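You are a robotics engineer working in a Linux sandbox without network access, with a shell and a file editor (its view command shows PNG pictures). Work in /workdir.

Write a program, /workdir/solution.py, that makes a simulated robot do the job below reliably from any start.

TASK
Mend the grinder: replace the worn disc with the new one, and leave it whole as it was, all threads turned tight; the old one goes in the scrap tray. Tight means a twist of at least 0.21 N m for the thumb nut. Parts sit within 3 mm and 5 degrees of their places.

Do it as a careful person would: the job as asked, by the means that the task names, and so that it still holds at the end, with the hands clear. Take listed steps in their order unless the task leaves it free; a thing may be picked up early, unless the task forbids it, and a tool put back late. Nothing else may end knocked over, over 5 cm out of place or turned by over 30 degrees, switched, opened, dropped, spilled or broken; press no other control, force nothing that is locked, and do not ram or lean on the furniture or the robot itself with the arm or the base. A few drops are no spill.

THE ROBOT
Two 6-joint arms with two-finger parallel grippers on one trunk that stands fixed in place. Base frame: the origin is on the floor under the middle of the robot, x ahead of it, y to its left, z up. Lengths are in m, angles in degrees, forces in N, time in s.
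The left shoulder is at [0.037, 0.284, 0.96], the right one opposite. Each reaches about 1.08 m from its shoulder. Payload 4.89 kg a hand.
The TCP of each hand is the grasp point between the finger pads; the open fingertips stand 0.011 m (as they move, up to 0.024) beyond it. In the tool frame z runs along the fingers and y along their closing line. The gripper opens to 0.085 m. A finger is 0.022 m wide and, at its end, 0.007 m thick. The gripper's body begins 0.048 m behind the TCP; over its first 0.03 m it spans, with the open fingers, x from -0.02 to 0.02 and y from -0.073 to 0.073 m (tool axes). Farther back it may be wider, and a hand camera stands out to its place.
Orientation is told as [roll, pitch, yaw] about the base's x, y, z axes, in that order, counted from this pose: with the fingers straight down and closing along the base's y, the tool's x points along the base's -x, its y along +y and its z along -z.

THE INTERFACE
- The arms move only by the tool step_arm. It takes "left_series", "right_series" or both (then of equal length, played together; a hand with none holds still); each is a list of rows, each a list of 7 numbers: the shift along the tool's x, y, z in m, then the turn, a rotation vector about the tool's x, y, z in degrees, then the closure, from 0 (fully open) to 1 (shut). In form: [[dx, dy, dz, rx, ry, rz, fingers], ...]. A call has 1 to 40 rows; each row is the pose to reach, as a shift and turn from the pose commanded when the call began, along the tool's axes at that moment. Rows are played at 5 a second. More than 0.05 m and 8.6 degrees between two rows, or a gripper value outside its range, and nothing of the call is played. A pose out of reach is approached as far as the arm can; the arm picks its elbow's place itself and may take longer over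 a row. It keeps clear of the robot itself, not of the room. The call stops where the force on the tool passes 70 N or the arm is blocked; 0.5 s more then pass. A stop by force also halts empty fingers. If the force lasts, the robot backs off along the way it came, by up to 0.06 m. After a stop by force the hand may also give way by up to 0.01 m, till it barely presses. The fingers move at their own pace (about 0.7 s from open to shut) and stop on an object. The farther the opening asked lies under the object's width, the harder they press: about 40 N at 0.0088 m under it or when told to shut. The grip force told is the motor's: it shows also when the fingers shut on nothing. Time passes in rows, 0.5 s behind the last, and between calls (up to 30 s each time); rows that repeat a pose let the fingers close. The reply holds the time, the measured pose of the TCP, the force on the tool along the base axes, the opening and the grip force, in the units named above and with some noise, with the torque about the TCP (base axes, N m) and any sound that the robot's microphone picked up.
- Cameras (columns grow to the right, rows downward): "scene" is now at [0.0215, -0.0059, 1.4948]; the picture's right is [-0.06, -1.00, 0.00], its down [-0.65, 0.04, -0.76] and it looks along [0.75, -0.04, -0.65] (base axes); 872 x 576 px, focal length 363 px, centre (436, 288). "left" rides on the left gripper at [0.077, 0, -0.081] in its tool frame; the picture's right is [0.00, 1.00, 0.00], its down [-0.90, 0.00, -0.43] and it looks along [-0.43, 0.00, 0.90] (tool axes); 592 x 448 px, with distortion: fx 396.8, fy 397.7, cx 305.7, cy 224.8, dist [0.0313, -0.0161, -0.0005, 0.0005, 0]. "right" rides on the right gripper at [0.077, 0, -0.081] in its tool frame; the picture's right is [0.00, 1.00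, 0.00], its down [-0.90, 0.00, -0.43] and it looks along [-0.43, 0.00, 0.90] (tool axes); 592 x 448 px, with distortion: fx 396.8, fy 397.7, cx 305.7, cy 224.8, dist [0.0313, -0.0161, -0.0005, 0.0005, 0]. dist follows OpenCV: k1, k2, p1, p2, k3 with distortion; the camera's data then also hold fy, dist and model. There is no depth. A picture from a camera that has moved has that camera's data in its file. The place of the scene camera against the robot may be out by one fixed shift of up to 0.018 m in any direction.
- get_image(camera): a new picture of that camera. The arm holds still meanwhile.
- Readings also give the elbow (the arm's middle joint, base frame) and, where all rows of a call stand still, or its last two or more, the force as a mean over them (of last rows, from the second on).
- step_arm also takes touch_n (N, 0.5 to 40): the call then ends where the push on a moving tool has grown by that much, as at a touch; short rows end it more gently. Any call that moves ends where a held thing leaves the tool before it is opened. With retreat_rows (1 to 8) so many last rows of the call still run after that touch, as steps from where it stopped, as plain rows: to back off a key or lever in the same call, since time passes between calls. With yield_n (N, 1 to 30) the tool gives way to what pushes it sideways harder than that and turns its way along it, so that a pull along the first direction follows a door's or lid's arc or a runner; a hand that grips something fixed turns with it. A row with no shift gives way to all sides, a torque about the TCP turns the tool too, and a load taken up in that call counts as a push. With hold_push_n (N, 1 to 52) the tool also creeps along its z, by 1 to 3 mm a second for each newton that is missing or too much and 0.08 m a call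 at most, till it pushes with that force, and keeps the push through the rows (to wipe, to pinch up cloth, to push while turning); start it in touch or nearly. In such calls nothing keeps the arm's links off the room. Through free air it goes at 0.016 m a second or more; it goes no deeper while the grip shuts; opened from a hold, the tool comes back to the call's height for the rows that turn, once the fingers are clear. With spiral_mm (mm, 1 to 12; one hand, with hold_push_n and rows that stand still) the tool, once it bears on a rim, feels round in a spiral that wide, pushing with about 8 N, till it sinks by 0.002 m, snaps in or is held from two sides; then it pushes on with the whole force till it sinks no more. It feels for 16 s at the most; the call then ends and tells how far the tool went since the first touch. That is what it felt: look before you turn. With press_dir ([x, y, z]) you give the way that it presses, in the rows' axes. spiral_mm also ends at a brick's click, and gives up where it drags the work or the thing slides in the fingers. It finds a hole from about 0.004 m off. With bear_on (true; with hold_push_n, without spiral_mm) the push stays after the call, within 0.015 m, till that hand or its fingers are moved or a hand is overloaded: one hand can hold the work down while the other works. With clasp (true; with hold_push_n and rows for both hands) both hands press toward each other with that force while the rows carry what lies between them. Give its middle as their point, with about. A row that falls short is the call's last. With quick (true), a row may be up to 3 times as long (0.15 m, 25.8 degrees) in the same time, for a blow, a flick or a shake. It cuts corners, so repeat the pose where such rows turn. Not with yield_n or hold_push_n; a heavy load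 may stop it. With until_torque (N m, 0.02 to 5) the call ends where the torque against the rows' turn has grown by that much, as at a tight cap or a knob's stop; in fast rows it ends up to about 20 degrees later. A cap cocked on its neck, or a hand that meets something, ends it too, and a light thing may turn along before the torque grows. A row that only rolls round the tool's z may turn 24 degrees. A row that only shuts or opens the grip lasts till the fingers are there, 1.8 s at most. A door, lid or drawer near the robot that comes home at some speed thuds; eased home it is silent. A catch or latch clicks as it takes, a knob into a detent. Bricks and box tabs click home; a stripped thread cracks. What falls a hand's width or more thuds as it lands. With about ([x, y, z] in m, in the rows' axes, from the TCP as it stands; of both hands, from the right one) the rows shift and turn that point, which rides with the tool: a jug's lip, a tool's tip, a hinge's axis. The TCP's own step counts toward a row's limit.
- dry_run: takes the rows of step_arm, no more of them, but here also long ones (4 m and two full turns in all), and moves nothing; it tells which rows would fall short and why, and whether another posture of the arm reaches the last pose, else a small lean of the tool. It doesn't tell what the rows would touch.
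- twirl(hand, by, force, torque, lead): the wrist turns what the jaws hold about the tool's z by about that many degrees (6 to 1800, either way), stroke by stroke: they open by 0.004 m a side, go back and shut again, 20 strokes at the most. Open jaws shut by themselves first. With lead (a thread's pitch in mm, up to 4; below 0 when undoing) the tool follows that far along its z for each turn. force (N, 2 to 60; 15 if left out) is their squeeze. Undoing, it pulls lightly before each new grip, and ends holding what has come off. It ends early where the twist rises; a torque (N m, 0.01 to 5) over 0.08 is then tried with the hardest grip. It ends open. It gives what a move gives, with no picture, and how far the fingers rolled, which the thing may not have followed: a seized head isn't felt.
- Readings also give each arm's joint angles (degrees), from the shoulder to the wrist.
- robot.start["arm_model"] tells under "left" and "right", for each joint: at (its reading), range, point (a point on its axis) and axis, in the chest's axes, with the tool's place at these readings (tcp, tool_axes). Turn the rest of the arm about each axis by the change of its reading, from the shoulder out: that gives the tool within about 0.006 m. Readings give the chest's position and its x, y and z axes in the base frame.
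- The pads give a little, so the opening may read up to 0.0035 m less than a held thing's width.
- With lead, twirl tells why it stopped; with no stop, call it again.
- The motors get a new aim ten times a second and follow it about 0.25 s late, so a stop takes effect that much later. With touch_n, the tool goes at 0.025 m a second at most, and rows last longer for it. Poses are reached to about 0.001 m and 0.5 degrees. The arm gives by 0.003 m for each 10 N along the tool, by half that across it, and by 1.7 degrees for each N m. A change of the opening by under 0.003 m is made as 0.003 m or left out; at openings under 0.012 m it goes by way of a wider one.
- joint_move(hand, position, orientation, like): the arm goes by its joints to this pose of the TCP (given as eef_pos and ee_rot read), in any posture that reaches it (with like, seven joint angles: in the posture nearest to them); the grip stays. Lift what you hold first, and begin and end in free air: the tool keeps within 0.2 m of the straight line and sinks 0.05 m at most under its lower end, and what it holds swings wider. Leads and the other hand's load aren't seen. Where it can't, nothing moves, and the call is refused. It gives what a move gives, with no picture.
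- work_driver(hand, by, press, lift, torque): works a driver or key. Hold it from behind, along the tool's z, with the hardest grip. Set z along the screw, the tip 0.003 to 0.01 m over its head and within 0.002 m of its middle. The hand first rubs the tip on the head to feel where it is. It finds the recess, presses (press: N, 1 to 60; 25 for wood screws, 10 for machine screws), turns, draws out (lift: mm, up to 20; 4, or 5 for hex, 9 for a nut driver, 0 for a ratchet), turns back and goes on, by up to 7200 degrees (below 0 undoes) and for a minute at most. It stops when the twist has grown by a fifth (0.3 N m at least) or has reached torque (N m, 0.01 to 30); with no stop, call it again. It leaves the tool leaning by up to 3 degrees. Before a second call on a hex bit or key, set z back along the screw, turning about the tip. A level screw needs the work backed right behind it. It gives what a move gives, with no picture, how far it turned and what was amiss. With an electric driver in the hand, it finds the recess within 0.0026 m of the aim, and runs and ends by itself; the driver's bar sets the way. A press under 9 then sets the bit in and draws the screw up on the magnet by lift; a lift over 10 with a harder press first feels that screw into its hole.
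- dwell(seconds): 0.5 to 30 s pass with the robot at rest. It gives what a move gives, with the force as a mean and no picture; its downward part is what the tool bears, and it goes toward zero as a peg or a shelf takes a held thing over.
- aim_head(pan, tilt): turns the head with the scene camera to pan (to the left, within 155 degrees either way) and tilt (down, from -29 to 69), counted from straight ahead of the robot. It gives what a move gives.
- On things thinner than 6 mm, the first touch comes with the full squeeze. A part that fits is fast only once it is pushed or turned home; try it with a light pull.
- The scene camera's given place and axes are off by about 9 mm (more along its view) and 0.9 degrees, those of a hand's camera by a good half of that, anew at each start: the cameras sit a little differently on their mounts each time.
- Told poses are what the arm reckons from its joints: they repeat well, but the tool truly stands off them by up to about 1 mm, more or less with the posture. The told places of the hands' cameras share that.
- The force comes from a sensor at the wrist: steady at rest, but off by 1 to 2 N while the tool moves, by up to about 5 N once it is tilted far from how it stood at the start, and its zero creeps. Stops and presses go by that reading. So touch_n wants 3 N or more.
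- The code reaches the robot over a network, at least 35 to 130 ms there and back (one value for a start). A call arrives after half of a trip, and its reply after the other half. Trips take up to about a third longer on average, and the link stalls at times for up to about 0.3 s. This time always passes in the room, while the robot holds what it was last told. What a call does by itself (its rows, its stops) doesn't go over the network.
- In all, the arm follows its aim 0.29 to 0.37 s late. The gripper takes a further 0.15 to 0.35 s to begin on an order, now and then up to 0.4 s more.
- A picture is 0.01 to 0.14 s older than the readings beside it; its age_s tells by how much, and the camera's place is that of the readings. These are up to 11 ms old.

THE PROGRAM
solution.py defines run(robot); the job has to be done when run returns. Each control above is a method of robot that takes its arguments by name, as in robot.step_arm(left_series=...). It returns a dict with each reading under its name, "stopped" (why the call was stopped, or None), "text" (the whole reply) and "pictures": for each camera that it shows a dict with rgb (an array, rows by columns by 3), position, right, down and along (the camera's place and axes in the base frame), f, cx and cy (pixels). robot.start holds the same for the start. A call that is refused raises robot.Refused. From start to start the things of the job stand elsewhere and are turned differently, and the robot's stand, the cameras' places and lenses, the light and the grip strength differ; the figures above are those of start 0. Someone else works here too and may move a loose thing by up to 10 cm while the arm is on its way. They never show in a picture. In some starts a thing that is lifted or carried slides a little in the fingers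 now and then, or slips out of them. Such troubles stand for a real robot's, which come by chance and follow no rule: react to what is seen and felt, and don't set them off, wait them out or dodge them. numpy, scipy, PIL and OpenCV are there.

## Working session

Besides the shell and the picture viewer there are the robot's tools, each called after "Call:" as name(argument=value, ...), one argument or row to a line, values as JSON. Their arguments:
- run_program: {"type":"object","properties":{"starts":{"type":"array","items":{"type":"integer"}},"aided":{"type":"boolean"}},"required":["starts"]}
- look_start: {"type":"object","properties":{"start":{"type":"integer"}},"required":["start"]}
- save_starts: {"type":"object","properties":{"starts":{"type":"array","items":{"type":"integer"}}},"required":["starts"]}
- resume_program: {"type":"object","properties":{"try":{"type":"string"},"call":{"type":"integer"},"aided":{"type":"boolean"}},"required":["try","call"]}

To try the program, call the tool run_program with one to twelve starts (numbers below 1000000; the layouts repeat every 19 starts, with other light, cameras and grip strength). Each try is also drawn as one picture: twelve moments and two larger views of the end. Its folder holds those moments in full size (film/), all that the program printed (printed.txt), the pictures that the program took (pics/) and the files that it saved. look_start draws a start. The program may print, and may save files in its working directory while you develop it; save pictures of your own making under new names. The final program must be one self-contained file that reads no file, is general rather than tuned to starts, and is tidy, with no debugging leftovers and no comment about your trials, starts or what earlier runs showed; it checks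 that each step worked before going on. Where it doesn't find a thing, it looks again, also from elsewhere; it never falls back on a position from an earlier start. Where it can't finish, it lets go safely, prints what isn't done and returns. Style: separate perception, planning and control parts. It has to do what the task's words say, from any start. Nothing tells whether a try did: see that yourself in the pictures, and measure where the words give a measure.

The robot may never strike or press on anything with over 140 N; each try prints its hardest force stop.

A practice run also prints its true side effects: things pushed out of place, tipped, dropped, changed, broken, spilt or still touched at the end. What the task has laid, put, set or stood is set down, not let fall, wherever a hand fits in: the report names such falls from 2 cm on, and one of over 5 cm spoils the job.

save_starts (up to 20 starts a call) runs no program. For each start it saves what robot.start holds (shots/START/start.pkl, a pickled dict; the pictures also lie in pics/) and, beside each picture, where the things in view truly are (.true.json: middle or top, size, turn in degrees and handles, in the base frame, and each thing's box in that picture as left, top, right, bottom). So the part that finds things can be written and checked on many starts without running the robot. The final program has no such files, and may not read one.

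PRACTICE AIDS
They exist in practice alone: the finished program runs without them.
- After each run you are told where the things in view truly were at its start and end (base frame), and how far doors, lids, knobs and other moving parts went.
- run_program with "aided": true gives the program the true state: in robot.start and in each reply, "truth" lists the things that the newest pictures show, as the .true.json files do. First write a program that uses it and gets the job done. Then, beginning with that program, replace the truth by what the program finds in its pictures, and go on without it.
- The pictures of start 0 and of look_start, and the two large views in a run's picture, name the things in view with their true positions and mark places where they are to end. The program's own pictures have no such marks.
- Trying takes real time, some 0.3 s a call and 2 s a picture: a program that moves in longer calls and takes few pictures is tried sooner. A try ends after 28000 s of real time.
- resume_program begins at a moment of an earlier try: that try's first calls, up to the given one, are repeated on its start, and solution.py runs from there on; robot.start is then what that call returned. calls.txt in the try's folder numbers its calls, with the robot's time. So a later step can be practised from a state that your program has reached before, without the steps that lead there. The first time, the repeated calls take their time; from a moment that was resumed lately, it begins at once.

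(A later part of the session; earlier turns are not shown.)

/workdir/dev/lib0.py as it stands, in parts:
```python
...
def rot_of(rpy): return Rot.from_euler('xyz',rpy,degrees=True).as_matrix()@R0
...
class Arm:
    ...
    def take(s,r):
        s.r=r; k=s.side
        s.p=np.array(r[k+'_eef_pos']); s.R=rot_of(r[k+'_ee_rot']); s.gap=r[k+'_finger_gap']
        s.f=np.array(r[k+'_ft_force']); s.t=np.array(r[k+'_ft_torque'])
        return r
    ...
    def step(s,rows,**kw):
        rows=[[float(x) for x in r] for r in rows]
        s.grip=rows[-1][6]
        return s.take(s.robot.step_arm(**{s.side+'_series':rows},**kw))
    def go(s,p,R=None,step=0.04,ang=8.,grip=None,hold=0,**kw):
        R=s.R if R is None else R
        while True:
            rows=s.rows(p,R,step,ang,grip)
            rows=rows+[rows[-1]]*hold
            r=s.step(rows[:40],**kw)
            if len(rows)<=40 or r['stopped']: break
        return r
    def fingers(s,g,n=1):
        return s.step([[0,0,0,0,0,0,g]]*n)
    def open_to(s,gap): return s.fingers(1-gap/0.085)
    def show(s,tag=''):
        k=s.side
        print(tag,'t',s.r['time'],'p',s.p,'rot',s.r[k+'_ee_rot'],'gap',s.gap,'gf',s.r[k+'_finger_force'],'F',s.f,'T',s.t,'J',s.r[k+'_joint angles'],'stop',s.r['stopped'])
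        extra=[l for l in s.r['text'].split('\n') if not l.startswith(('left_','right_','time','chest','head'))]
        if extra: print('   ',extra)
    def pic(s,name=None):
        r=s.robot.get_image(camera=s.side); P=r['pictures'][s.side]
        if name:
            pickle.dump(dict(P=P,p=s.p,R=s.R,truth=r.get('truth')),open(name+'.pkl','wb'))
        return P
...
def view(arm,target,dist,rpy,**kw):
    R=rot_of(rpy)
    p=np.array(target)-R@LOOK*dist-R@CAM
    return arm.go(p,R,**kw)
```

Call:
run_program(
  starts=[0],
  aided=true,
)

```text
start 0: the program ran to its end; ended at 33 s after 26 calls; force stops 0; side effects: none; picture: runs/002_start0/film.png
truly, at the start (base frame, m): new disc middle [0.762, 0.191, 0.752], turned 129.0 degrees; clamp washer middle [0.8, 0.0, 0.831], turned -90.0 degrees; splash guard middle [0.8, 0.0, 0.822], turned -90.0 degrees; drip feeder middle [0.865, -0.005, 0.89], turned -90.0 degrees; thumb nut middle [0.8, 0.0, 0.844], turned -90.0 degrees; worn disc middle [0.8, 0.0, 0.814], turned -90.0 degrees; lap scrap top [0.774, -0.21, 0.744], turned -105.0 degrees; scrap tray middle [0.774, -0.21, 0.754], turned -105.0 degrees
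truly, at the end (base frame, m): new disc middle [0.762, 0.191, 0.752], turned 129.0 degrees; clamp washer middle [0.8, 0.0, 0.831], turned -90.0 degrees; splash guard middle [0.8, 0.0, 0.822], turned -90.0 degrees; drip feeder middle [0.865, -0.005, 0.89], turned -90.0 degrees; thumb nut middle [0.8, 0.0, 0.844], turned -90.0 degrees; worn disc middle [0.8, 0.0, 0.814], turned -90.0 degrees; lap scrap top [0.774, -0.21, 0.744], turned -105.0 degrees; scrap tray middle [0.774, -0.21, 0.754], turned -105.0 degrees
190.0]"]
 t 10.8 p [ 0.8428 -0.0221  1.0048] rot [-0.2, -0.5, 56.4] gap 0.0851 gf 0.0 F [-0.5  0.5 -0.2] T [-0.1  -0.06 -0.01] J [18.1, 69.0, 0.0, 1.1, 70.6, 89.8, -38.3] stop None
    ['right hand out of reach, approached as far as the arm can: row 8 (row 8: joint 3 at its end (1 is at the shoulder); short by 0.004 m and 4.0 degrees)', "right joints allow a turn about the tool's z of: [210.0, -130.0]"]
 t 12.8 p [ 0.8599 -0.0817  0.9822] rot [0.0, -25.2, 90.0] gap 0.0851 gf 0.0 F [-0.5  0.1  0.5] T [-0.06 -0.02  0.01] J [7.1, 51.4, 0.0, 43.0, 97.8, 65.0, -82.1] stop None
    ["right joints allow a turn about the tool's z of: [250.0, -90.0]"]
 t 14.4 p [ 0.8689 -0.0464  0.9949] rot [-2.5, -10.1, 113.9] gap 0.0851 gf 0.0 F [ 0.3  0.3 -0.2] T [-0.03  0.05 -0.01] J [13.3, 69.4, 0.0, 2.4, 72.4, 79.7, -100.3] stop None
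    ['right hand out of reach, approached as far as the arm can: row 4 (row 4: joint 3 at its end (1 is at the shoulder); short by 0.007 m and 4.0 degrees)', "right joints allow a turn about the tool's z of: [270.0, -70.0]"]
 t 17.5 p [ 0.8289 -0.018   1.0232] rot [0.0, 0.0, 29.9] gap 0.0851 gf 0.1 F [-0.1  0.  -0.1] T [ 0.03  0.   -0.03] J [18.7, 66.3, 0.0, 3.6, 70.0, 90.0, -11.2] stop None
    ["right joints allow a turn about the tool's z of: [180.0, -160.0]"]
 t 19.8 p [7.230e-01 5.000e-04 9.513e-01] rot [0.2, -39.9, -0.2] gap 0.0851 gf 0.1 F [-0.5 -0.3  0.1] T [ 0.04 -0.02  0.07] J [27.9, 35.5, 0.0, 90.2, 162.2, 107.5, 22.3] stop None
    ["right joints allow a turn about the tool's z of: [150.0, -190.0]"]
 t 26.1 p [0.8339 0.0251 1.0205] rot [0.2, 0.2, -44.8] gap 0.0851 gf 0.0 F [ 0.2  0.4 -0.7] T [-0.05  0.02 -0.02] J [18.2, 67.7, 0.0, 1.1, 68.7, 90.2, -26.6] stop None
    ["left joints allow a turn about the tool's z of: [140.0, -200.0]"]
 t 28.3 p [0.8614 0.0904 0.9757] rot [0.2, -30.1, -90.3] gap 0.0851 gf 0.1 F [-0.9 -0.4  2.1] T [ 0.2  -0.2   0.05] J [5.2, 50.6, 0.0, 46.8, 100.5, 60.0, -84.2] stop None
    ["left joints allow a turn about the tool's z of: [90.0, -260.0]"]
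 t 31.6 p [0.7094 0.1913 0.9421] rot [0.1, 0.0, 0.2] gap 0.0851 gf 0.1 F [0.2 0.3 0.4] T [-0.03  0.03 -0.02] J [8.2, 29.8, 0.0, 81.9, 111.7, 90.1, 8.4] stop None
    ["left joints allow a turn about the tool's z of: [180.0, -160.0]"]
 t 33.1 p [0.7601 0.1904 0.8332] rot [0.1, 0.1, 0.1] gap 0.0851 gf 0.0 F [ 0.2 -0.1  0.2] T [ 0.03  0.03 -0.02] J [7.7, 42.5, 0.0, 78.0, 120.3, 90.1, 7.8] stop None
    ["left joints allow a turn about the tool's z of: [180.0, -160.0]"]
```

```bash
cd /workdir; ls -R runs/002_start0 | head -70; head -c 5000 runs/002_start0/printed.txt; cat runs/002_start0/calls.txt | cut -c1-200
```

```text
runs/002_start0:
calls.txt
card.pkl
film
film.png
pics
printed.txt
solution.py
v0.pkl
v1.pkl
v2.pkl
v3.pkl
v4.pkl
v5.pkl
v6.pkl
v7.pkl
v8.pkl
v9.pkl

runs/002_start0/film:
00_0s.png
01_6s.png
02_6s.png
03_13s.png
04_13s.png
05_20s.png
06_20s.png
07_26s.png
08_26s.png
09_32s.png
10_32s.png
11_33s.png

runs/002_start0/pics:
000_left.json
000_left.png
000_right.json
000_right.png
000_scene.json
000_scene.png
003_right.json
003_right.png
006_right.json
006_right.png
008_right.json
008_right.png
010_right.json
010_right.png
012_right.json
012_right.png
015_right.json
015_right.png
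017_right.json
017_right.png
021_right.json
021_right.png
025_left.json
025_left.png
027_left.json
027_left.png
031_left.json
031_left.png
[{'name': 'new disc', 'centre': [0.762, 0.191, 0.752], 'size': [0.101, 0.101, 0.024], 'yaw': 129.0, 'tilt': 0, 'foot_top_z': [0.74, 0.764]}, {'name': 'clamp washer', 'centre': [0.8, 0.0, 0.831], 'size': [0.035, 0.035, 0.009], 'yaw': -90.0, 'tilt': 0, 'foot_top_z': [0.826, 0.835]}, {'name': 'splash guard', 'centre': [0.8, 0.0, 0.822], 'size': [0.161, 0.161, 0.04], 'yaw': -90.0, 'tilt': 0, 'foot_top_z': [0.802, 0.842]}, {'name': 'drip feeder', 'centre': [0.865, -0.005, 0.89], 'size': [0.056, 0.085, 0.061], 'yaw': -90.0, 'tilt': 2, 'foot_top_z': [0.858, 0.922]}, {'name': 'thumb nut', 'centre': [0.8, 0.0, 0.844], 'size': [0.03, 0.03, 0.018], 'yaw': -90.0, 'tilt': 0, 'foot_top_z': [0.835, 0.853]}, {'name': 'worn disc', 'centre': [0.8, 0.0, 0.814], 'size': [0.101, 0.101, 0.024], 'yaw': -90.0, 'tilt': 0, 'foot_top_z': [0.802, 0.826]}, {'name': 'lap scrap', 'top': [0.774, -0.21, 0.744], 'size': [0.144, 0.144], 'yaw': -105.0}, {'name': 'scrap tray', 'centre': [0.774, -0.21, 0.754], 'size': [0.15, 0.15, 0.028], 'yaw': -105.0, 'tilt': 0, 'foot_top_z': [0.74, 0.768]}]
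 t 1.7 p [0.5001 0.4007 1.1501] rot [-0.2, -0.1, 0.0] gap 0.0851 gf 0.0 F [ 0.5 -0.1  0.2] T [ 0.02  0.06 -0.02] J [-15.3, -9.8, 0.0, 97.9, 88.1, 89.7, -15.3] stop None
    ["left joints allow a turn about the tool's z of: [160.0, -190.0]"]
time: 1.7
left_eef_pos: [0.5001, 0.4007, 1.1501]
left_ee_rot: [-0.2, -0.1, 0.0]
left_ft_force: [0.5, -0.1, 0.2]
left_ft_torque: [0.02, 0.06, -0.02]
left_finger_gap: 0.0851
left_finger_force: 0.0
left_joint angles: [-15.3, -9.8, 0.0, 97.9, 88.1, 89.7, -15.3]
left_elbow: [-0.0082, 0.3941, 1.3791]
right_eef_pos: [0.5772, -0.2164, 1.1178]
right_ee_rot: [0.0, 0.0, -0.1]
right_ft_force: [0.4, 0.2, -0.3]
right_ft_torque: [-0.04, 0.05, 0.0]
right_finger_gap: 0.0851
right_finger_force: 0.1
right_joint angles: [7.5, 6.5, 0.0, 86.8, 93.3, 90.0, 7.6]
right_elbow: [0.1071, -0.4071, 1.382]
left joints allow a turn about the tool's z of: [160.0, -190.0]
chest position: [-0.0, -0.0, 0.9599]
chest axes: [[1.0, 0.0001, 0.0], [-0.0001, 1.0, 0.0001], [0.0, -0.0001, 1.0]]
head pan, tilt: [-3.2, 40.9]
dict_keys(['stopped', 'text', 'time', 'left_eef_pos', 'left_ee_rot', 'left_ft_force', 'left_ft_torque', 'left_finger_gap', 'left_finger_force', 'left_joint angles', 'left_elbow', 'right_eef_pos', 'right_ee_rot', 'right_ft_force', 'right_ft_torque', 'right_finger_gap', 'right_finger_force', 'right_joint angles', 'right_elbow', "left joints allow a turn about the tool's z of", 'chest position', 'chest axes', 'head pan, tilt', 'truth', 'pictures'])
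dict_keys([])
 t 4.1 p [ 0.8579 -0.1699  0.9808] rot [0.0, -39.9, 0.3] gap 0.0851 gf 0.1 F [-0.1 -0.3 -0.6] T [ 0.01 -0.05  0.08] J [10.0, 37.4, 0.0, 82.3, 159.3, 96.2, 7.5] stop None
    ["right joints allow a turn about the tool's z of: [160.0, -180.0]"]
 t 6.0 p [7.679e-01 8.000e-04 1.020e+00] rot [0.1, -0.4, -0.2] gap 0.0851 gf 0.0 F [ 0.1 -0.3 -0.1] T [0.04 0.02 0.02] J [21.4, 48.8, 0.0, 38.0, 87.2, 90.1, 21.6] stop None
    ["right joints allow a turn about the tool's z of: [150.0, -190.0]"]
 t 7.3 p [ 7.9140e-01 -2.0000e-04  1.0123e+00] rot [0.1, 6.8, -0.2] gap 0.0851 gf 0.1 F [-0.5  0.5  0.2] T [-0.1  -0.04  0.  ] J [20.0, 66.7, 0.0, 3.0, 63.4, 87.6, 20.1] stop None
    ['right hand out of reach, approached as far as the arm can: row 2 (row 2: joint 3 at its end (1 is at the shoulder); short by 0.02 m and 6.0 degrees)', "right joints allow a turn about the tool's z of: [150.0, -190.0]"]
 t 8.4 p [ 8.1890e-01 -3.0000e-04  1.0042e+00] rot [-0.2, 0.2, -0.2] gap 0.0851 gf 0.1 F [-0.1  0.9  0.3] T [-0.14 -0.04  0.  ] J [20.1, 62.1, 0.0, 14.9, 76.8, 90.2, 20.3] stop None
    ["right joints allow a turn about the tool's z of: [150.0, -190.0]"]
 t 10.8 p [ 0.8428 -0.0221  1.0048] rot [-0.2, -0.5, 56.4] gap 0.0851 gf 0.0 F [-0.5  0.5 -0.2] T [-0.1  -0.06 -0.01] J [18.1, 69.0, 0.0, 1.1, 70.6, 89.8, -38.3] stop None
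    ['right hand out of reach, approached as far as the arm can: row 8 (row 8: joint 3 at its end (1 is at the shoulder); short by 0.004 m and 4.0 degrees)', "right joints allow a turn about the tool's z of: [210.0, -130.0]"]
 t 12.8 p [ 0.8599 -0.0817  0.9822] rot [0.0, -25.2, 90.0] gap 0.0851 gf 0.0 F [-0.5  0.1  0.5] T [-0.06 -0.02  0.01] J [7.1, 51.4, 0.0, 43.0, 97.8, 65.0, -82.1] stop None
    ["right joints allow a turn about the tool's z of: [250.0, -90.0]"]
 t 14.4 p [ 0.8689 -0.0464  0.9949] rot [-2.5, -10.1, 113.9] gap 0.0851 gf 0.0 F [ 0.3  0.3 -0.2] T [-0.03  0.05 -0.01] J [13.3, 69.4, 0.0, 2.4, 72.4, 79.7, -100.3] stop None
    ['right hand out of reach, approached as far as the arm can: row 4 (row 4: joint 3 at its end (1 is at the shoulder); short by 0.007 m and 4.0 degrees)', "right joints allow a turn about the tool's z of: [270.0, -70.0]"]
 t 17.5 p [ 0.8289 -0.018   1.0232] rot [0.0, 0.0, 29.9] gap 0.0851 gf 0.1 F [-0.1  0.  -0.1] T [ 0.03  0.   -0.03] J [18.7, 66.3, 0.0, 3.6, 70.0, 90.0, -11.2] stop None
    ["right joints allow a turn about the tool's z of: [180.0, -160.0]1 1.7 s step_arm
2 4.1 s step_arm
3 4.2 s get_image
4 6.0 s step_arm
5 6.0 s get_image
6 7.3 s step_arm
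7 7.4 s get_image
8 8.4 s step_arm
9 8.5 s get_image
10 10.8 s step_arm
11 10.9 s get_image
12 12.8 s step_arm
13 12.9 s get_image
14 14.4 s step_arm
15 14.6 s get_image
16 17.5 s step_arm
17 19.8 s step_arm
18 19.9 s get_image
19 22.6 s step_arm
20 26.1 s step_arm
21 26.2 s get_image
22 28.3 s step_arm
23 28.5 s get_image
24 31.6 s step_arm
25 33.1 s step_arm
26 33.2 s get_image
```

```bash
cd /workdir; cat > dev/mont.py <<'EOF'
import sys,cv2,numpy as np,pickle
def load(f):
    if f.endswith('.pkl'): return pickle.load(open(f,'rb'))['P']['rgb'][:,:,::-1].copy()
    return cv2.imread(f)
def mont(ims,cols,s=1.0):
    h,w=ims[0].shape[:2]
    ims=[cv2.resize(i,(int(w*s),int(h*s)),interpolation=cv2.INTER_CUBIC if s>1 else cv2.INTER_AREA) for i in ims]
    while len(ims)%cols: ims.append(np.zeros_like(ims[0]))
    return np.vstack([np.hstack(ims[k:k+cols]) for k in range(0,len(ims),cols)])
if __name__=='__main__':
    out,cols,s=sys.argv[1],int(sys.argv[2]),float(sys.argv[3])
    cv2.imwrite(out,mont([load(f)[::-1,::-1].copy() if ('scene' not in f and 'film' not in f) else load(f) for f in sys.argv[4:]],cols,s))
EOF
R=runs/002_start0; python3 dev/mont.py /tmp/a.png 1 2.5 $R/card.pkl;  python3 dev/mont.py /tmp/b.png 3 1.1 $R/v[0-8].pkl
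```

```text
(no output)
```

View /tmp/a.png

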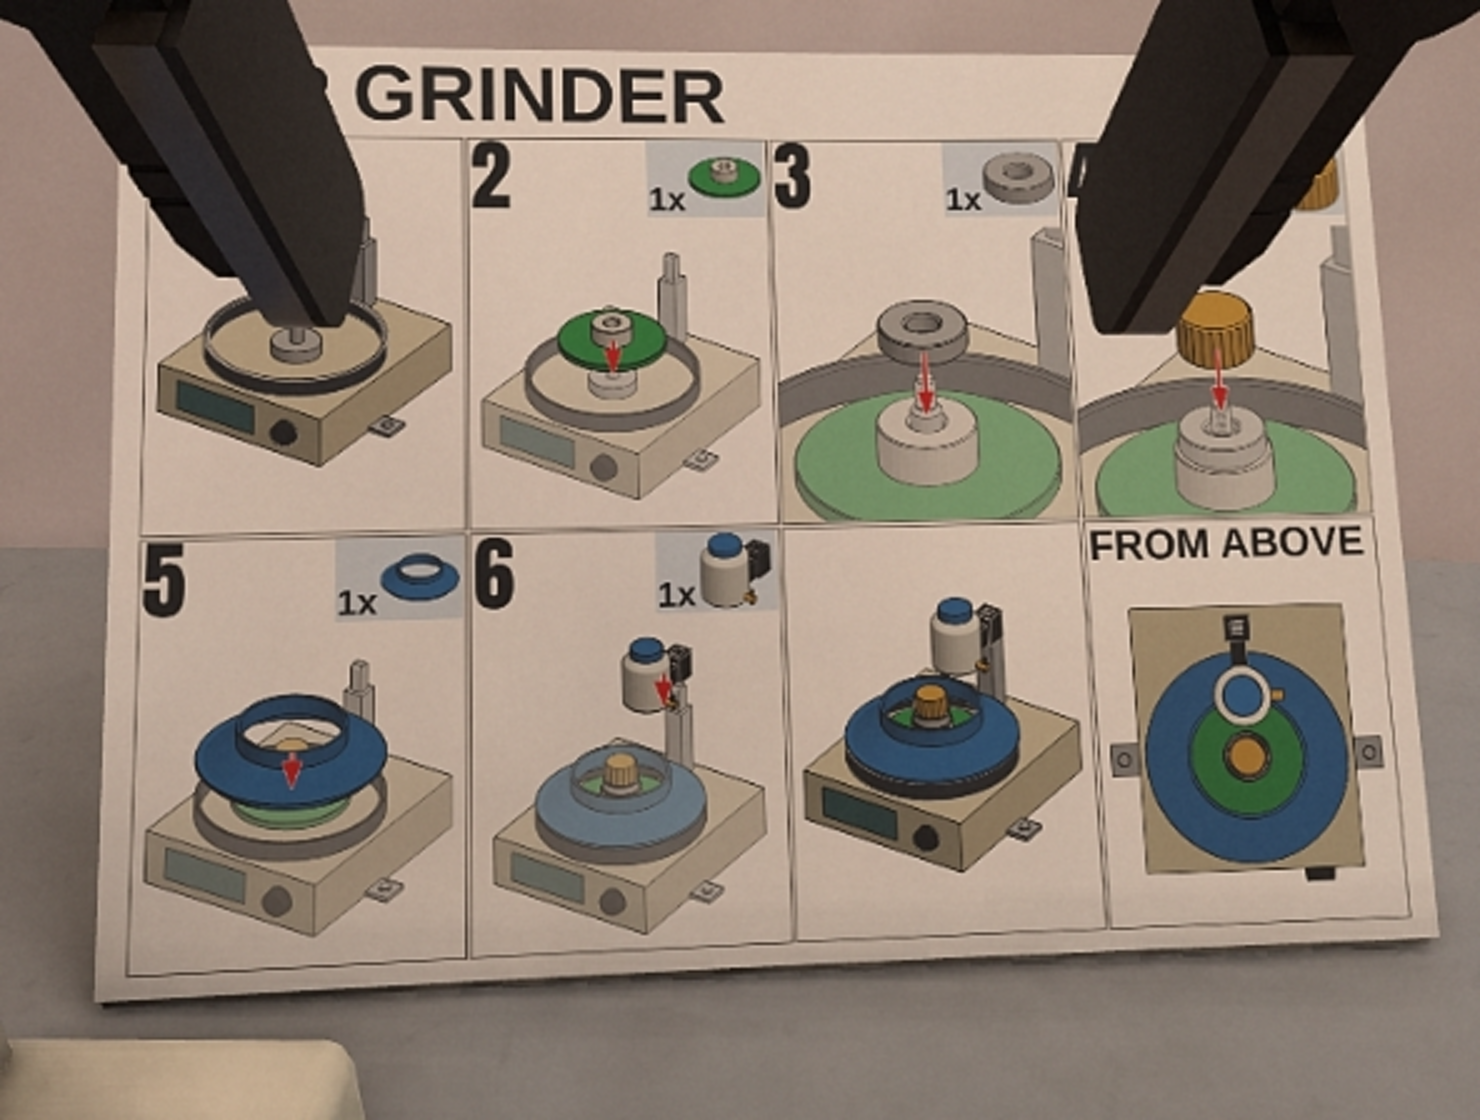

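View /tmp/b.png

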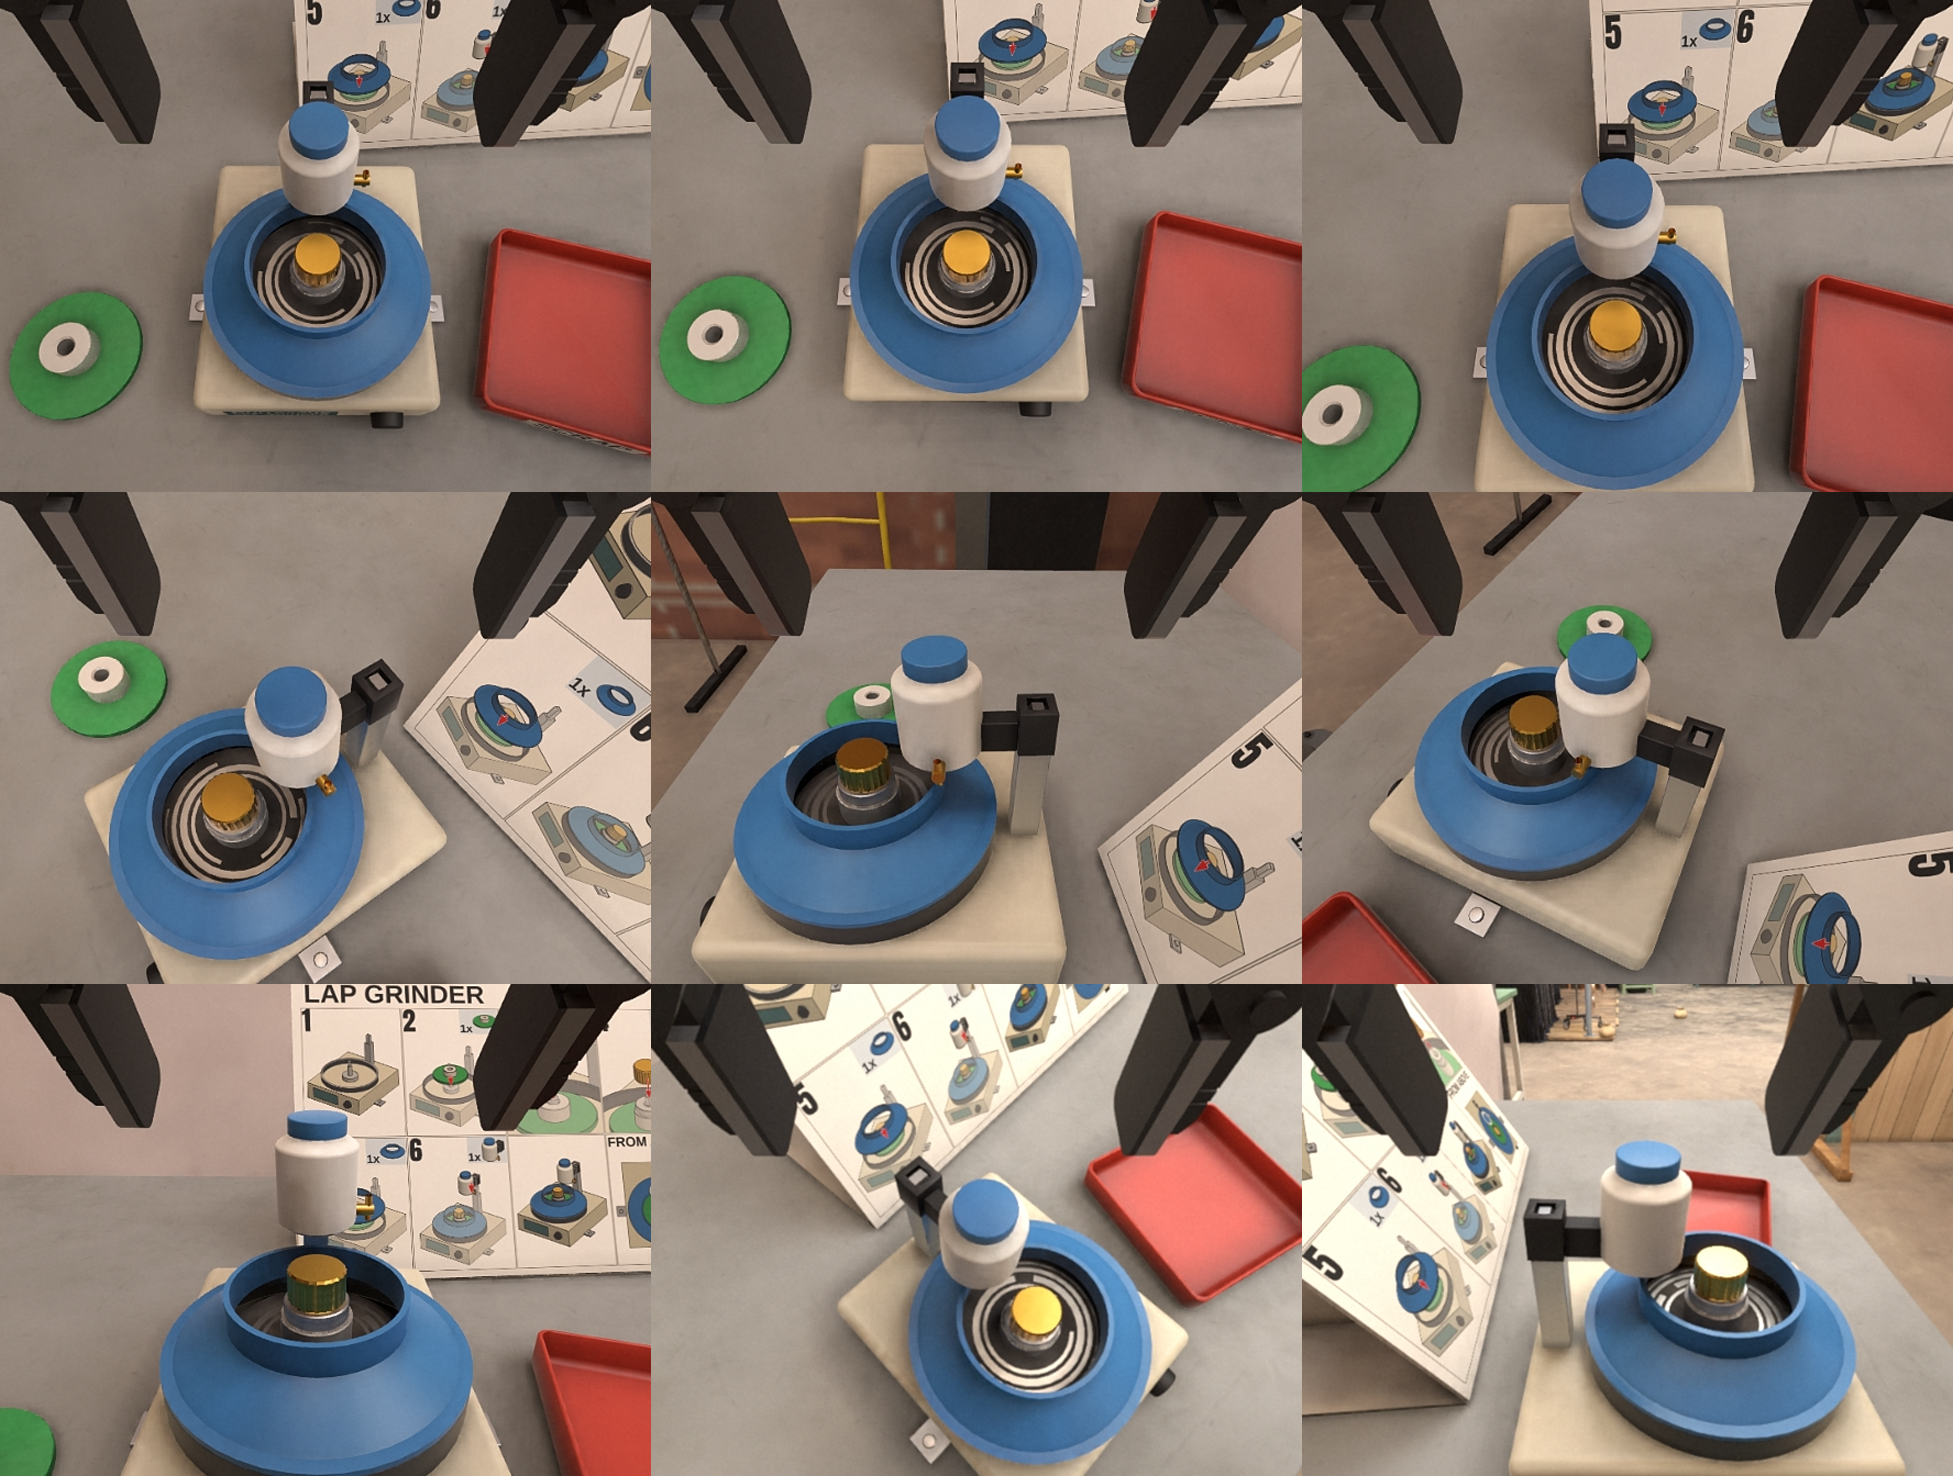

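```bash
cd /workdir; cat > dev/geo.py <<'EOF'
import numpy as np, cv2, pickle
def loadp(f): return pickle.load(open(f,'rb'))
def K_of(P): return np.array([[P['f'],0,P['cx']],[0,P.get('fy',P['f']),P['cy']],[0,0,1.]])
def axes(P): return np.array([P['right'],P['down'],P['along']],float)
def proj(P,X):
    X=np.atleast_2d(X).astype(float); c=(X-P['position'])@axes(P).T
    uv,_=cv2.projectPoints(c,np.zeros(3),np.zeros(3),K_of(P),np.array(P.get('dist',np.zeros(5)),float))
    return uv.reshape(-1,2)
def rays(P,uv):
    uv=np.atleast_2d(uv).astype(float)
    n=cv2.undistortPoints(uv.reshape(-1,1,2),K_of(P),np.array(P.get('dist',np.zeros(5)),float)).reshape(-1,2)
    return np.c_[n,np.ones(len(n))]@axes(P)
def onplane(P,uv,axis,val):
    d=rays(P,uv); t=(val-P['position'][axis])/d[:,axis]
    return P['position']+d*t[:,None]
def ortho(P,origin,ex,ey,w,h,res=0.0002):
    xs=np.arange(0,w,res); ys=np.arange(0,h,res)
    X=np.array(origin)+xs[None,:,None]*np.array(ex)+ys[:,None,None]*np.array(ey)
    uv=proj(P,X.reshape(-1,3)).reshape(len(ys),len(xs),2).astype(np.float32)
    return cv2.remap(P['rgb'][:,:,::-1],uv[...,0],uv[...,1],cv2.INTER_CUBIC)
def grid(im,o1,s1,o2,s2,res=0.0002,step=0.01):
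    im=im.copy();h,w=im.shape[:2]; ov=im.copy()
    for k in range(int(w*res/step)+1):
        x=int(round(k*step/res)); cv2.line(ov,(x,0),(x,h),(0,255,255),1); cv2.putText(im,'%d'%round((o1+s1*k*step)*1000),(x+1,12),0,0.4,(0,0,255),1)
    for k in range(int(h*res/step)+1):
        y=int(round(k*step/res)); cv2.line(ov,(0,y),(w,y),(0,255,255),1); cv2.putText(im,'%d'%round((o2+s2*k*step)*1000),(1,y-1),0,0.4,(0,0,255),1)
    return cv2.addWeighted(im,0.75,ov,0.25,0)
EOF
cat > /tmp/t.py <<'EOF'
import sys; sys.path.insert(0,'dev')
from geo import *
R='runs/002_start0/'
o=[]
for v in ['v4','v8']:
    P=loadp(R+v+'.pkl')['P']
    o.append(grid(ortho(P,[0.70,0,0.94],[1,0,0],[0,0,-1],0.24,0.17),0.70,1,0.94,-1))
cv2.imwrite('/tmp/a.png',np.vstack(o))
EOF
python3 /tmp/t.py
```

```text
(no output)
```

View /tmp/a.png

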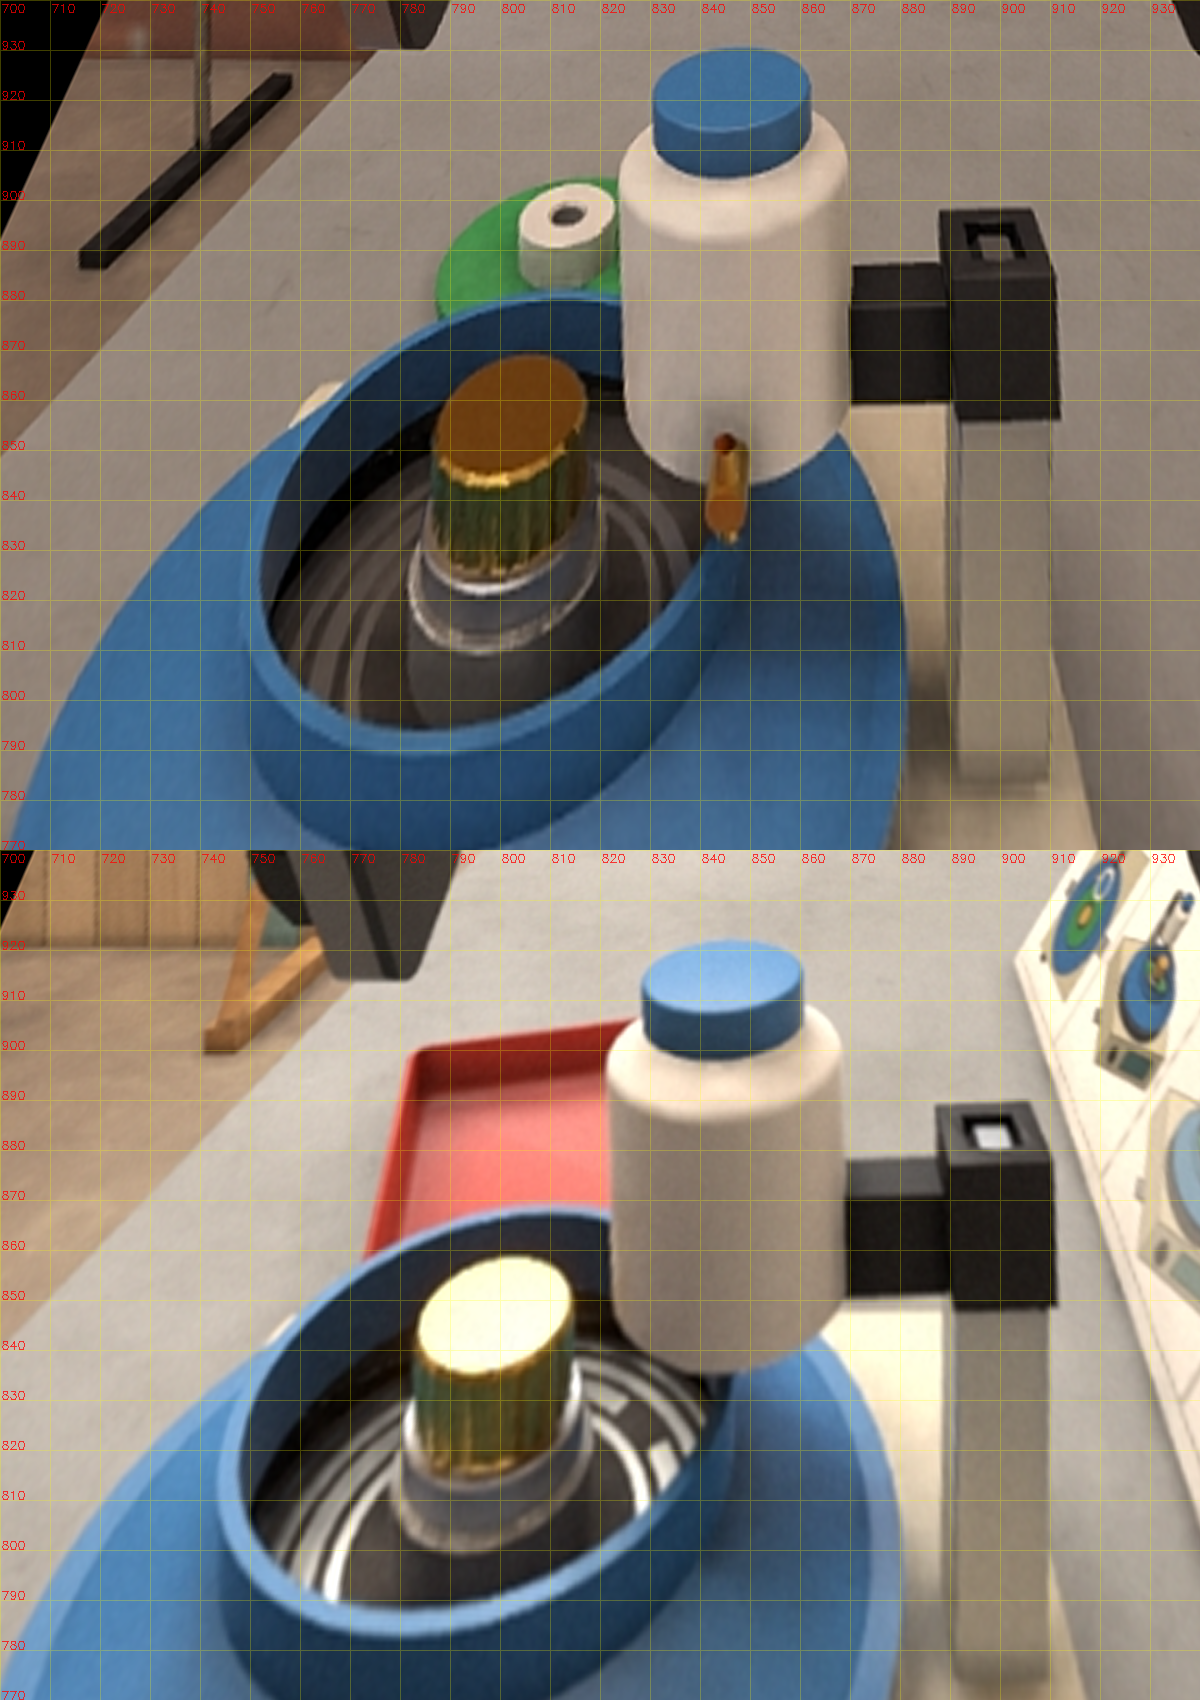

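```bash
cd /workdir; python3 - <<'EOF'
import pickle
for i in range(19):
    d=pickle.load(open(f'shots/{i}/start.pkl','rb'))
    P=d['pictures']
    print(i,d['chest position'],P['scene']['f'],P['scene']['position'],[ (P[k]['f'],P[k]['cx'],P[k]['cy'],list(P[k]['dist'][:2])) for k in ('left','right')])
EOF
cat > dev/e2.py <<'EOF'
def tr(r,*names):
    for t in r.get('truth',[]):
        if not names or t['name'] in names: print('      T',t['name'],t.get('centre'),t['yaw'],t.get('tilt'),t.get('foot_top_z'))
def run(robot):
    L=Arm(robot,'left'); R=Arm(robot,'right')
    L.go([0.6,0.25,1.0],rot_of([0,0,0]));L.show('go')
    for k in range(3):
        L.take(robot.dwell(seconds=0.5)); L.show('dwell')
    for d in [0.0003,0.0003,0.0003,-0.0003,-0.0003,-0.0003,0.001,-0.001]:
        L.step([[d,d,d,0,0,0,0]]); L.show('nudge %g'%d)
    L.step([[0.01,0,0,0,0,0,0]]); L.show('x')
    L.step([[0,0,0,0,0,0,0]]*3); L.show('still')
    L.step([[0,0,0,0,0,24,0]]); L.show('roll')
    L.step([[0,0,0,0,0,0,0]]*3); L.show('still')
    L.step([[0,0,0,0,0,-24,0]]); L.show('roll')
    for g in [0,0.2,0.4,0.6,0.8,1.0]:
        L.fingers(g); L.show('g%g'%g); L.pic('f%d'%(g*10))
    # touch table with shut fingers
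    L.go([0.65,0.3,0.79],rot_of([0,0,0])); L.show('above')
    L.go([0.65,0.3,0.74],step=0.002,touch_n=3); L.show('touch')
    L.step([[0,0,0,0,0,0,1]]*3); L.show('still')
    L.step([[0,0,-0.01,0,0,0,1]]); L.show('up')
    for g in [0.6,0.45,0]:
        L.go([0.65,0.3,0.775],rot_of([0,0,0]),grip=g,hold=4); L.show('above')
        L.go([0.65,0.3,0.74],step=0.001,touch_n=3); L.show('touch')
        L.step([[0,0,0,0,0,0,g]]*3); L.show('still')
        L.step([[0,0,-0.02,0,0,0,g]]); L.show('up')
    L.go([0.7,0.1,1.0],rot_of([0,-20,0]),grip=0.4)
    # feeder by its socket
    Rt=rot_of([0,-20,0])
    L.go([0.898,0,0.95],Rt); L.show(); L.pic('a0')
    L.go([0.898,0,0.882],Rt,step=0.01,touch_n=5); L.show(); L.pic('a1')
    L.fingers(1); L.show('grip'); tr(L.pic('a2') and robot.get_image(camera='scene'),'drip feeder')
    for z in [0.892,0.902,0.912,0.925,0.94]:
        L.go([0.898,0,z],Rt,step=0.003,touch_n=15); L.show('lift'); tr(L.r,'drip feeder')
    L.pic('a3')
    view(R,[0.89,0,0.89],0.22,[0,-55,70]); R.show(); R.pic('a4')
    R.go([0.6,-0.3,1.05],rot_of([0,0,0]))
    L.go([0.8,0.1,0.96],Rt)
    L.go([0.72,0.34,0.94],Rt)
    L.go([0.72,0.34,0.79],Rt); L.show()
    L.go([0.72,0.34,0.74],Rt,step=0.002,touch_n=3); L.show('down'); tr(robot.get_image(camera='scene'),'drip feeder')
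    L.open_to(0.05); L.show()
    L.go([0.70,0.34,0.87],Rt); L.pic('a5'); tr(robot.get_image(camera='scene'))
EOF
sed -i "s/if not l.startswith(('left_','right_','time','chest','head'))/if not l.startswith(('left_','right_','time','chest','head','left joints','right joints'))/" dev/lib0.py
cat dev/lib0.py dev/e2.py > solution.py
```

```text
0 [-0.0, -0.0, 0.9599] 362.7 [ 0.0215 -0.0059  1.4948] [(396.8, 305.7, 224.8, [np.float64(0.0313), np.float64(-0.0161)]), (396.8, 305.7, 224.8, [np.float64(0.0313), np.float64(-0.0161)])]
1 [-0.0002, -0.0, 0.96] 397.6 [0.0239 0.0063 1.4993] [(396.8, 305.7, 224.8, [np.float64(0.0313), np.float64(-0.0161)]), (396.8, 305.7, 224.8, [np.float64(0.0313), np.float64(-0.0161)])]
2 [-0.0, -0.0001, 0.9599] 383.2 [0.0197 0.0162 1.4936] [(396.8, 305.7, 224.8, [np.float64(0.0313), np.float64(-0.0161)]), (396.8, 305.7, 224.8, [np.float64(0.0313), np.float64(-0.0161)])]
3 [-0.0, 0.0001, 0.96] 410.1 [ 0.0254 -0.0067  1.5025] [(396.8, 305.7, 224.8, [np.float64(0.0313), np.float64(-0.0161)]), (396.8, 305.7, 224.8, [np.float64(0.0313), np.float64(-0.0161)])]
4 [-0.0, -0.0002, 0.9599] 433.2 [0.0256 0.002  1.5027] [(396.8, 305.7, 224.8, [np.float64(0.0313), np.float64(-0.0161)]), (396.8, 305.7, 224.8, [np.float64(0.0313), np.float64(-0.0161)])]
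5 [-0.0001, -0.0002, 0.9602] 440.8 [ 1.9200e-02 -1.4000e-03  1.4907e+00] [(396.8, 305.7, 224.8, [np.float64(0.0313), np.float64(-0.0161)]), (396.8, 305.7, 224.8, [np.float64(0.0313), np.float64(-0.0161)])]
6 [-0.0001, -0.0001, 0.96] 378.9 [ 0.0219 -0.004   1.4954] [(396.8, 305.7, 224.8, [np.float64(0.0313), np.float64(-0.0161)]), (396.8, 305.7, 224.8, [np.float64(0.0313), np.float64(-0.0161)])]
7 [0.0001, 0.0001, 0.9601] 439.1 [ 0.0283 -0.      1.5085] [(396.8, 305.7, 224.8, [np.float64(0.0313), np.float64(-0.0161)]), (396.8, 305.7, 224.8, [np.float64(0.0313), np.float64(-0.0161)])]
8 [-0.0002, 0.0001, 0.9599] 360.6 [0.0201 0.0107 1.4931] [(396.8, 305.7, 224.8, [np.float64(0.0313), np.float64(-0.0161)]), (396.8, 305.7, 224.8, [np.float64(0.0313), np.float64(-0.0161)])]
9 [0.0, -0.0, 0.96] 351.8 [ 0.021  -0.013   1.4951] [(396.8, 305.7, 224.8, [np.float64(0.0313), np.float64(-0.0161)]), (396.8, 305.7, 224.8, [np.float64(0.0313), np.float64(-0.0161)])]
10 [-0.0, 0.0, 0.96] 422.5 [ 0.0214 -0.0103  1.4953] [(396.8, 305.7, 224.8, [np.float64(0.0313), np.float64(-0.0161)]), (396.8, 305.7, 224.8, [np.float64(0.0313), np.float64(-0.0161)])]
11 [0.0002, -0.0, 0.9599] 410.4 [ 2.3100e-02 -9.0000e-04  1.4974e+00] [(396.8, 305.7, 224.8, [np.float64(0.0313), np.float64(-0.0161)]), (396.8, 305.7, 224.8, [np.float64(0.0313), np.float64(-0.0161)])]
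12 [0.0001, -0.0, 0.9599] 373.8 [ 0.0216 -0.004   1.4949] [(396.8, 305.7, 224.8, [np.float64(0.0313), np.float64(-0.0161)]), (396.8, 305.7, 224.8, [np.float64(0.0313), np.float64(-0.0161)])]
13 [0.0001, -0.0001, 0.9601] 418.7 [0.0212 0.0054 1.4942] [(396.8, 305.7, 224.8, [np.float64(0.0313), np.float64(-0.0161)]), (396.8, 305.7, 224.8, [np.float64(0.0313), np.float64(-0.0161)])]
14 [-0.0002, -0.0002, 0.9601] 450.1 [ 0.022  -0.0075  1.4958] [(396.8, 305.7, 224.8, [np.float64(0.0313), np.float64(-0.0161)]), (396.8, 305.7, 224.8, [np.float64(0.0313), np.float64(-0.0161)])]
15 [-0.0002, 0.0003, 0.9597] 424.9 [ 0.0302 -0.0118  1.5153] [(396.8, 305.7, 224.8, [np.float64(0.0313), np.float64(-0.0161)]), (396.8, 305.7, 224.8, [np.float64(0.0313), np.float64(-0.0161)])]
16 [0.0, -0.0001, 0.9602] 369.8 [ 0.0189 -0.0104  1.4909] [(396.8, 305.7, 224.8, [np.float64(0.0313), np.float64(-0.0161)]), (396.8, 305.7, 224.8, [np.float64(0.0313), np.float64(-0.0161)])]
17 [0.0002, -0.0001, 0.9601] 337.6 [0.0224 0.0152 1.4982] [(396.8, 305.7, 224.8, [np.float64(0.0313), np.float64(-0.0161)]), (396.8, 305.7, 224.8, [np.float64(0.0313), np.float64(-0.0161)])]
18 [0.0001, -0.0, 0.9601] 400.2 [0.0264 0.0042 1.5043] [(396.8, 305.7, 224.8, [np.float64(0.0313), np.float64(-0.0161)]), (396.8, 305.7, 224.8, [np.float64(0.0313), np.float64(-0.0161)])]
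```

Call:
run_program(
  starts=[0],
  aided=true,
)

```text
start 0: the program ran to its end; ended at 95 s after 71 calls; force stops 0; side effects: none; picture: runs/003_start0/film.png
truly, at the start (base frame, m): new disc middle [0.762, 0.191, 0.752], turned 129.0 degrees; clamp washer middle [0.8, 0.0, 0.831], turned -90.0 degrees; splash guard middle [0.8, 0.0, 0.822], turned -90.0 degrees; drip feeder middle [0.865, -0.005, 0.89], turned -90.0 degrees; thumb nut middle [0.8, 0.0, 0.844], turned -90.0 degrees; worn disc middle [0.8, 0.0, 0.814], turned -90.0 degrees; lap scrap top [0.774, -0.21, 0.744], turned -105.0 degrees; scrap tray middle [0.774, -0.21, 0.754], turned -105.0 degrees
truly, at the end (base frame, m): new disc middle [0.762, 0.191, 0.752], turned 129.0 degrees; clamp washer middle [0.8, 0.0, 0.831], turned -90.0 degrees; splash guard middle [0.8, 0.0, 0.822], turned -90.0 degrees; drip feeder middle [0.688, 0.335, 0.771], turned -90.0 degrees; thumb nut middle [0.8, 0.0, 0.844], turned -90.0 degrees; worn disc middle [0.8, 0.0, 0.814], turned -90.0 degrees; lap scrap top [0.774, -0.21, 0.744], turned -105.0 degrees; scrap tray middle [0.774, -0.21, 0.754], turned -105.0 degrees
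 [0.2, -20.0, 0.0] gap 0.0199 gf 39.7 F [-4.5 -1.2 -1.5] T [ 0.09 -0.21 -0.05] J [20.2, 61.3, 0.0, 38.5, 118.6, 97.0, 19.1] stop None
      T drip feeder [0.865, -0.005, 0.91] -90.0 2 [0.878, 0.942]
lift t 73.0 p [8.989e-01 3.000e-04 9.128e-01] rot [0.3, -20.2, 0.1] gap 0.0199 gf 40.3 F [-1.  -0.8 -0.9] T [ 0.16 -0.25  0.  ] J [20.2, 61.1, 0.0, 37.5, 117.5, 97.1, 19.1] stop None
      T drip feeder [0.866, -0.005, 0.921] -90.0 2 [0.888, 0.953]
lift t 74.7 p [ 8.981e-01 -6.000e-04  9.254e-01] rot [-0.3, -20.3, 0.2] gap 0.0199 gf 40.0 F [-1.1 -1.  -1. ] T [ 0.16 -0.27  0.03] J [20.2, 60.4, 0.0, 37.0, 116.6, 96.7, 19.2] stop None
      T drip feeder [0.865, -0.006, 0.933] -90.0 2 [0.901, 0.965]
lift t 76.3 p [8.987e-01 6.000e-04 9.397e-01] rot [-0.2, -19.8, 0.2] gap 0.0199 gf 39.8 F [-0.8 -1.  -1.2] T [ 0.17 -0.24  0.03] J [20.1, 60.3, 0.0, 34.9, 113.9, 96.5, 19.2] stop None
      T drip feeder [0.866, -0.005, 0.948] -90.0 2 [0.916, 0.98]
 t 79.5 p [ 0.8534 -0.1002  0.9428] rot [0.4, -55.0, 69.8] gap 0.0851 gf 0.1 F [-0.4 -0.7 -0.1] T [0.02 0.02 0.04] J [-0.1, 46.4, 0.0, 76.7, 148.7, 39.5, -57.9] stop None
 t 87.7 p [0.7209 0.3398 0.7897] rot [0.0, -20.1, 0.0] gap 0.0199 gf 40.2 F [-1.3 -1.1 -0.4] T [ 0.18 -0.28  0.03] J [-5.4, 35.9, 0.0, 109.2, 165.1, 88.1, -5.1] stop None
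down t 91.1 p [0.7205 0.3399 0.7667] rot [0.0, -20.0, 0.0] gap 0.0199 gf 39.9 F [-1.  -0.8 -0.2] T [ 0.14 -0.26  0.02] J [-5.4, 38.6, 0.0, 109.3, 167.8, 88.1, -5.1] stop stopped in row 14 (left hand): the force on the tool changed by as much as was asked; the commanded pose now lies on the row's line, as far along as the tool got
    ["stopped in row 14 (left hand): the force on the tool changed by as much as was asked; the commanded pose now lies on the row's line, as far along as the tool got"]
      T drip feeder [0.687, 0.335, 0.775] -90.0 2 [0.743, 0.807]
 t 93.1 p [0.7205 0.3399 0.7667] rot [0.0, -20.0, 0.0] gap 0.0496 gf 0.0 F [-1.2 -0.8  0.4] T [ 0.15 -0.22  0.01] J [-5.4, 38.6, 0.0, 109.3, 167.8, 88.1, -5.1] stop None
      T new disc [0.762, 0.191, 0.752] 129.0 0 [0.74, 0.764]
      T clamp washer [0.8, 0.0, 0.831] -90.0 0 [0.826, 0.835]
      T splash guard [0.8, 0.0, 0.822] -90.0 0 [0.802, 0.842]
      T drip feeder [0.688, 0.335, 0.771] -90.0 0 [0.74, 0.801]
      T thumb nut [0.8, 0.0, 0.844] -90.0 0 [0.835, 0.853]
      T worn disc [0.8, 0.0, 0.814] -90.0 0 [0.802, 0.826]
      T lap scrap None -105.0 None None
      T scrap tray [0.774, -0.21, 0.754] -105.0 0 [0.74, 0.768]
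```

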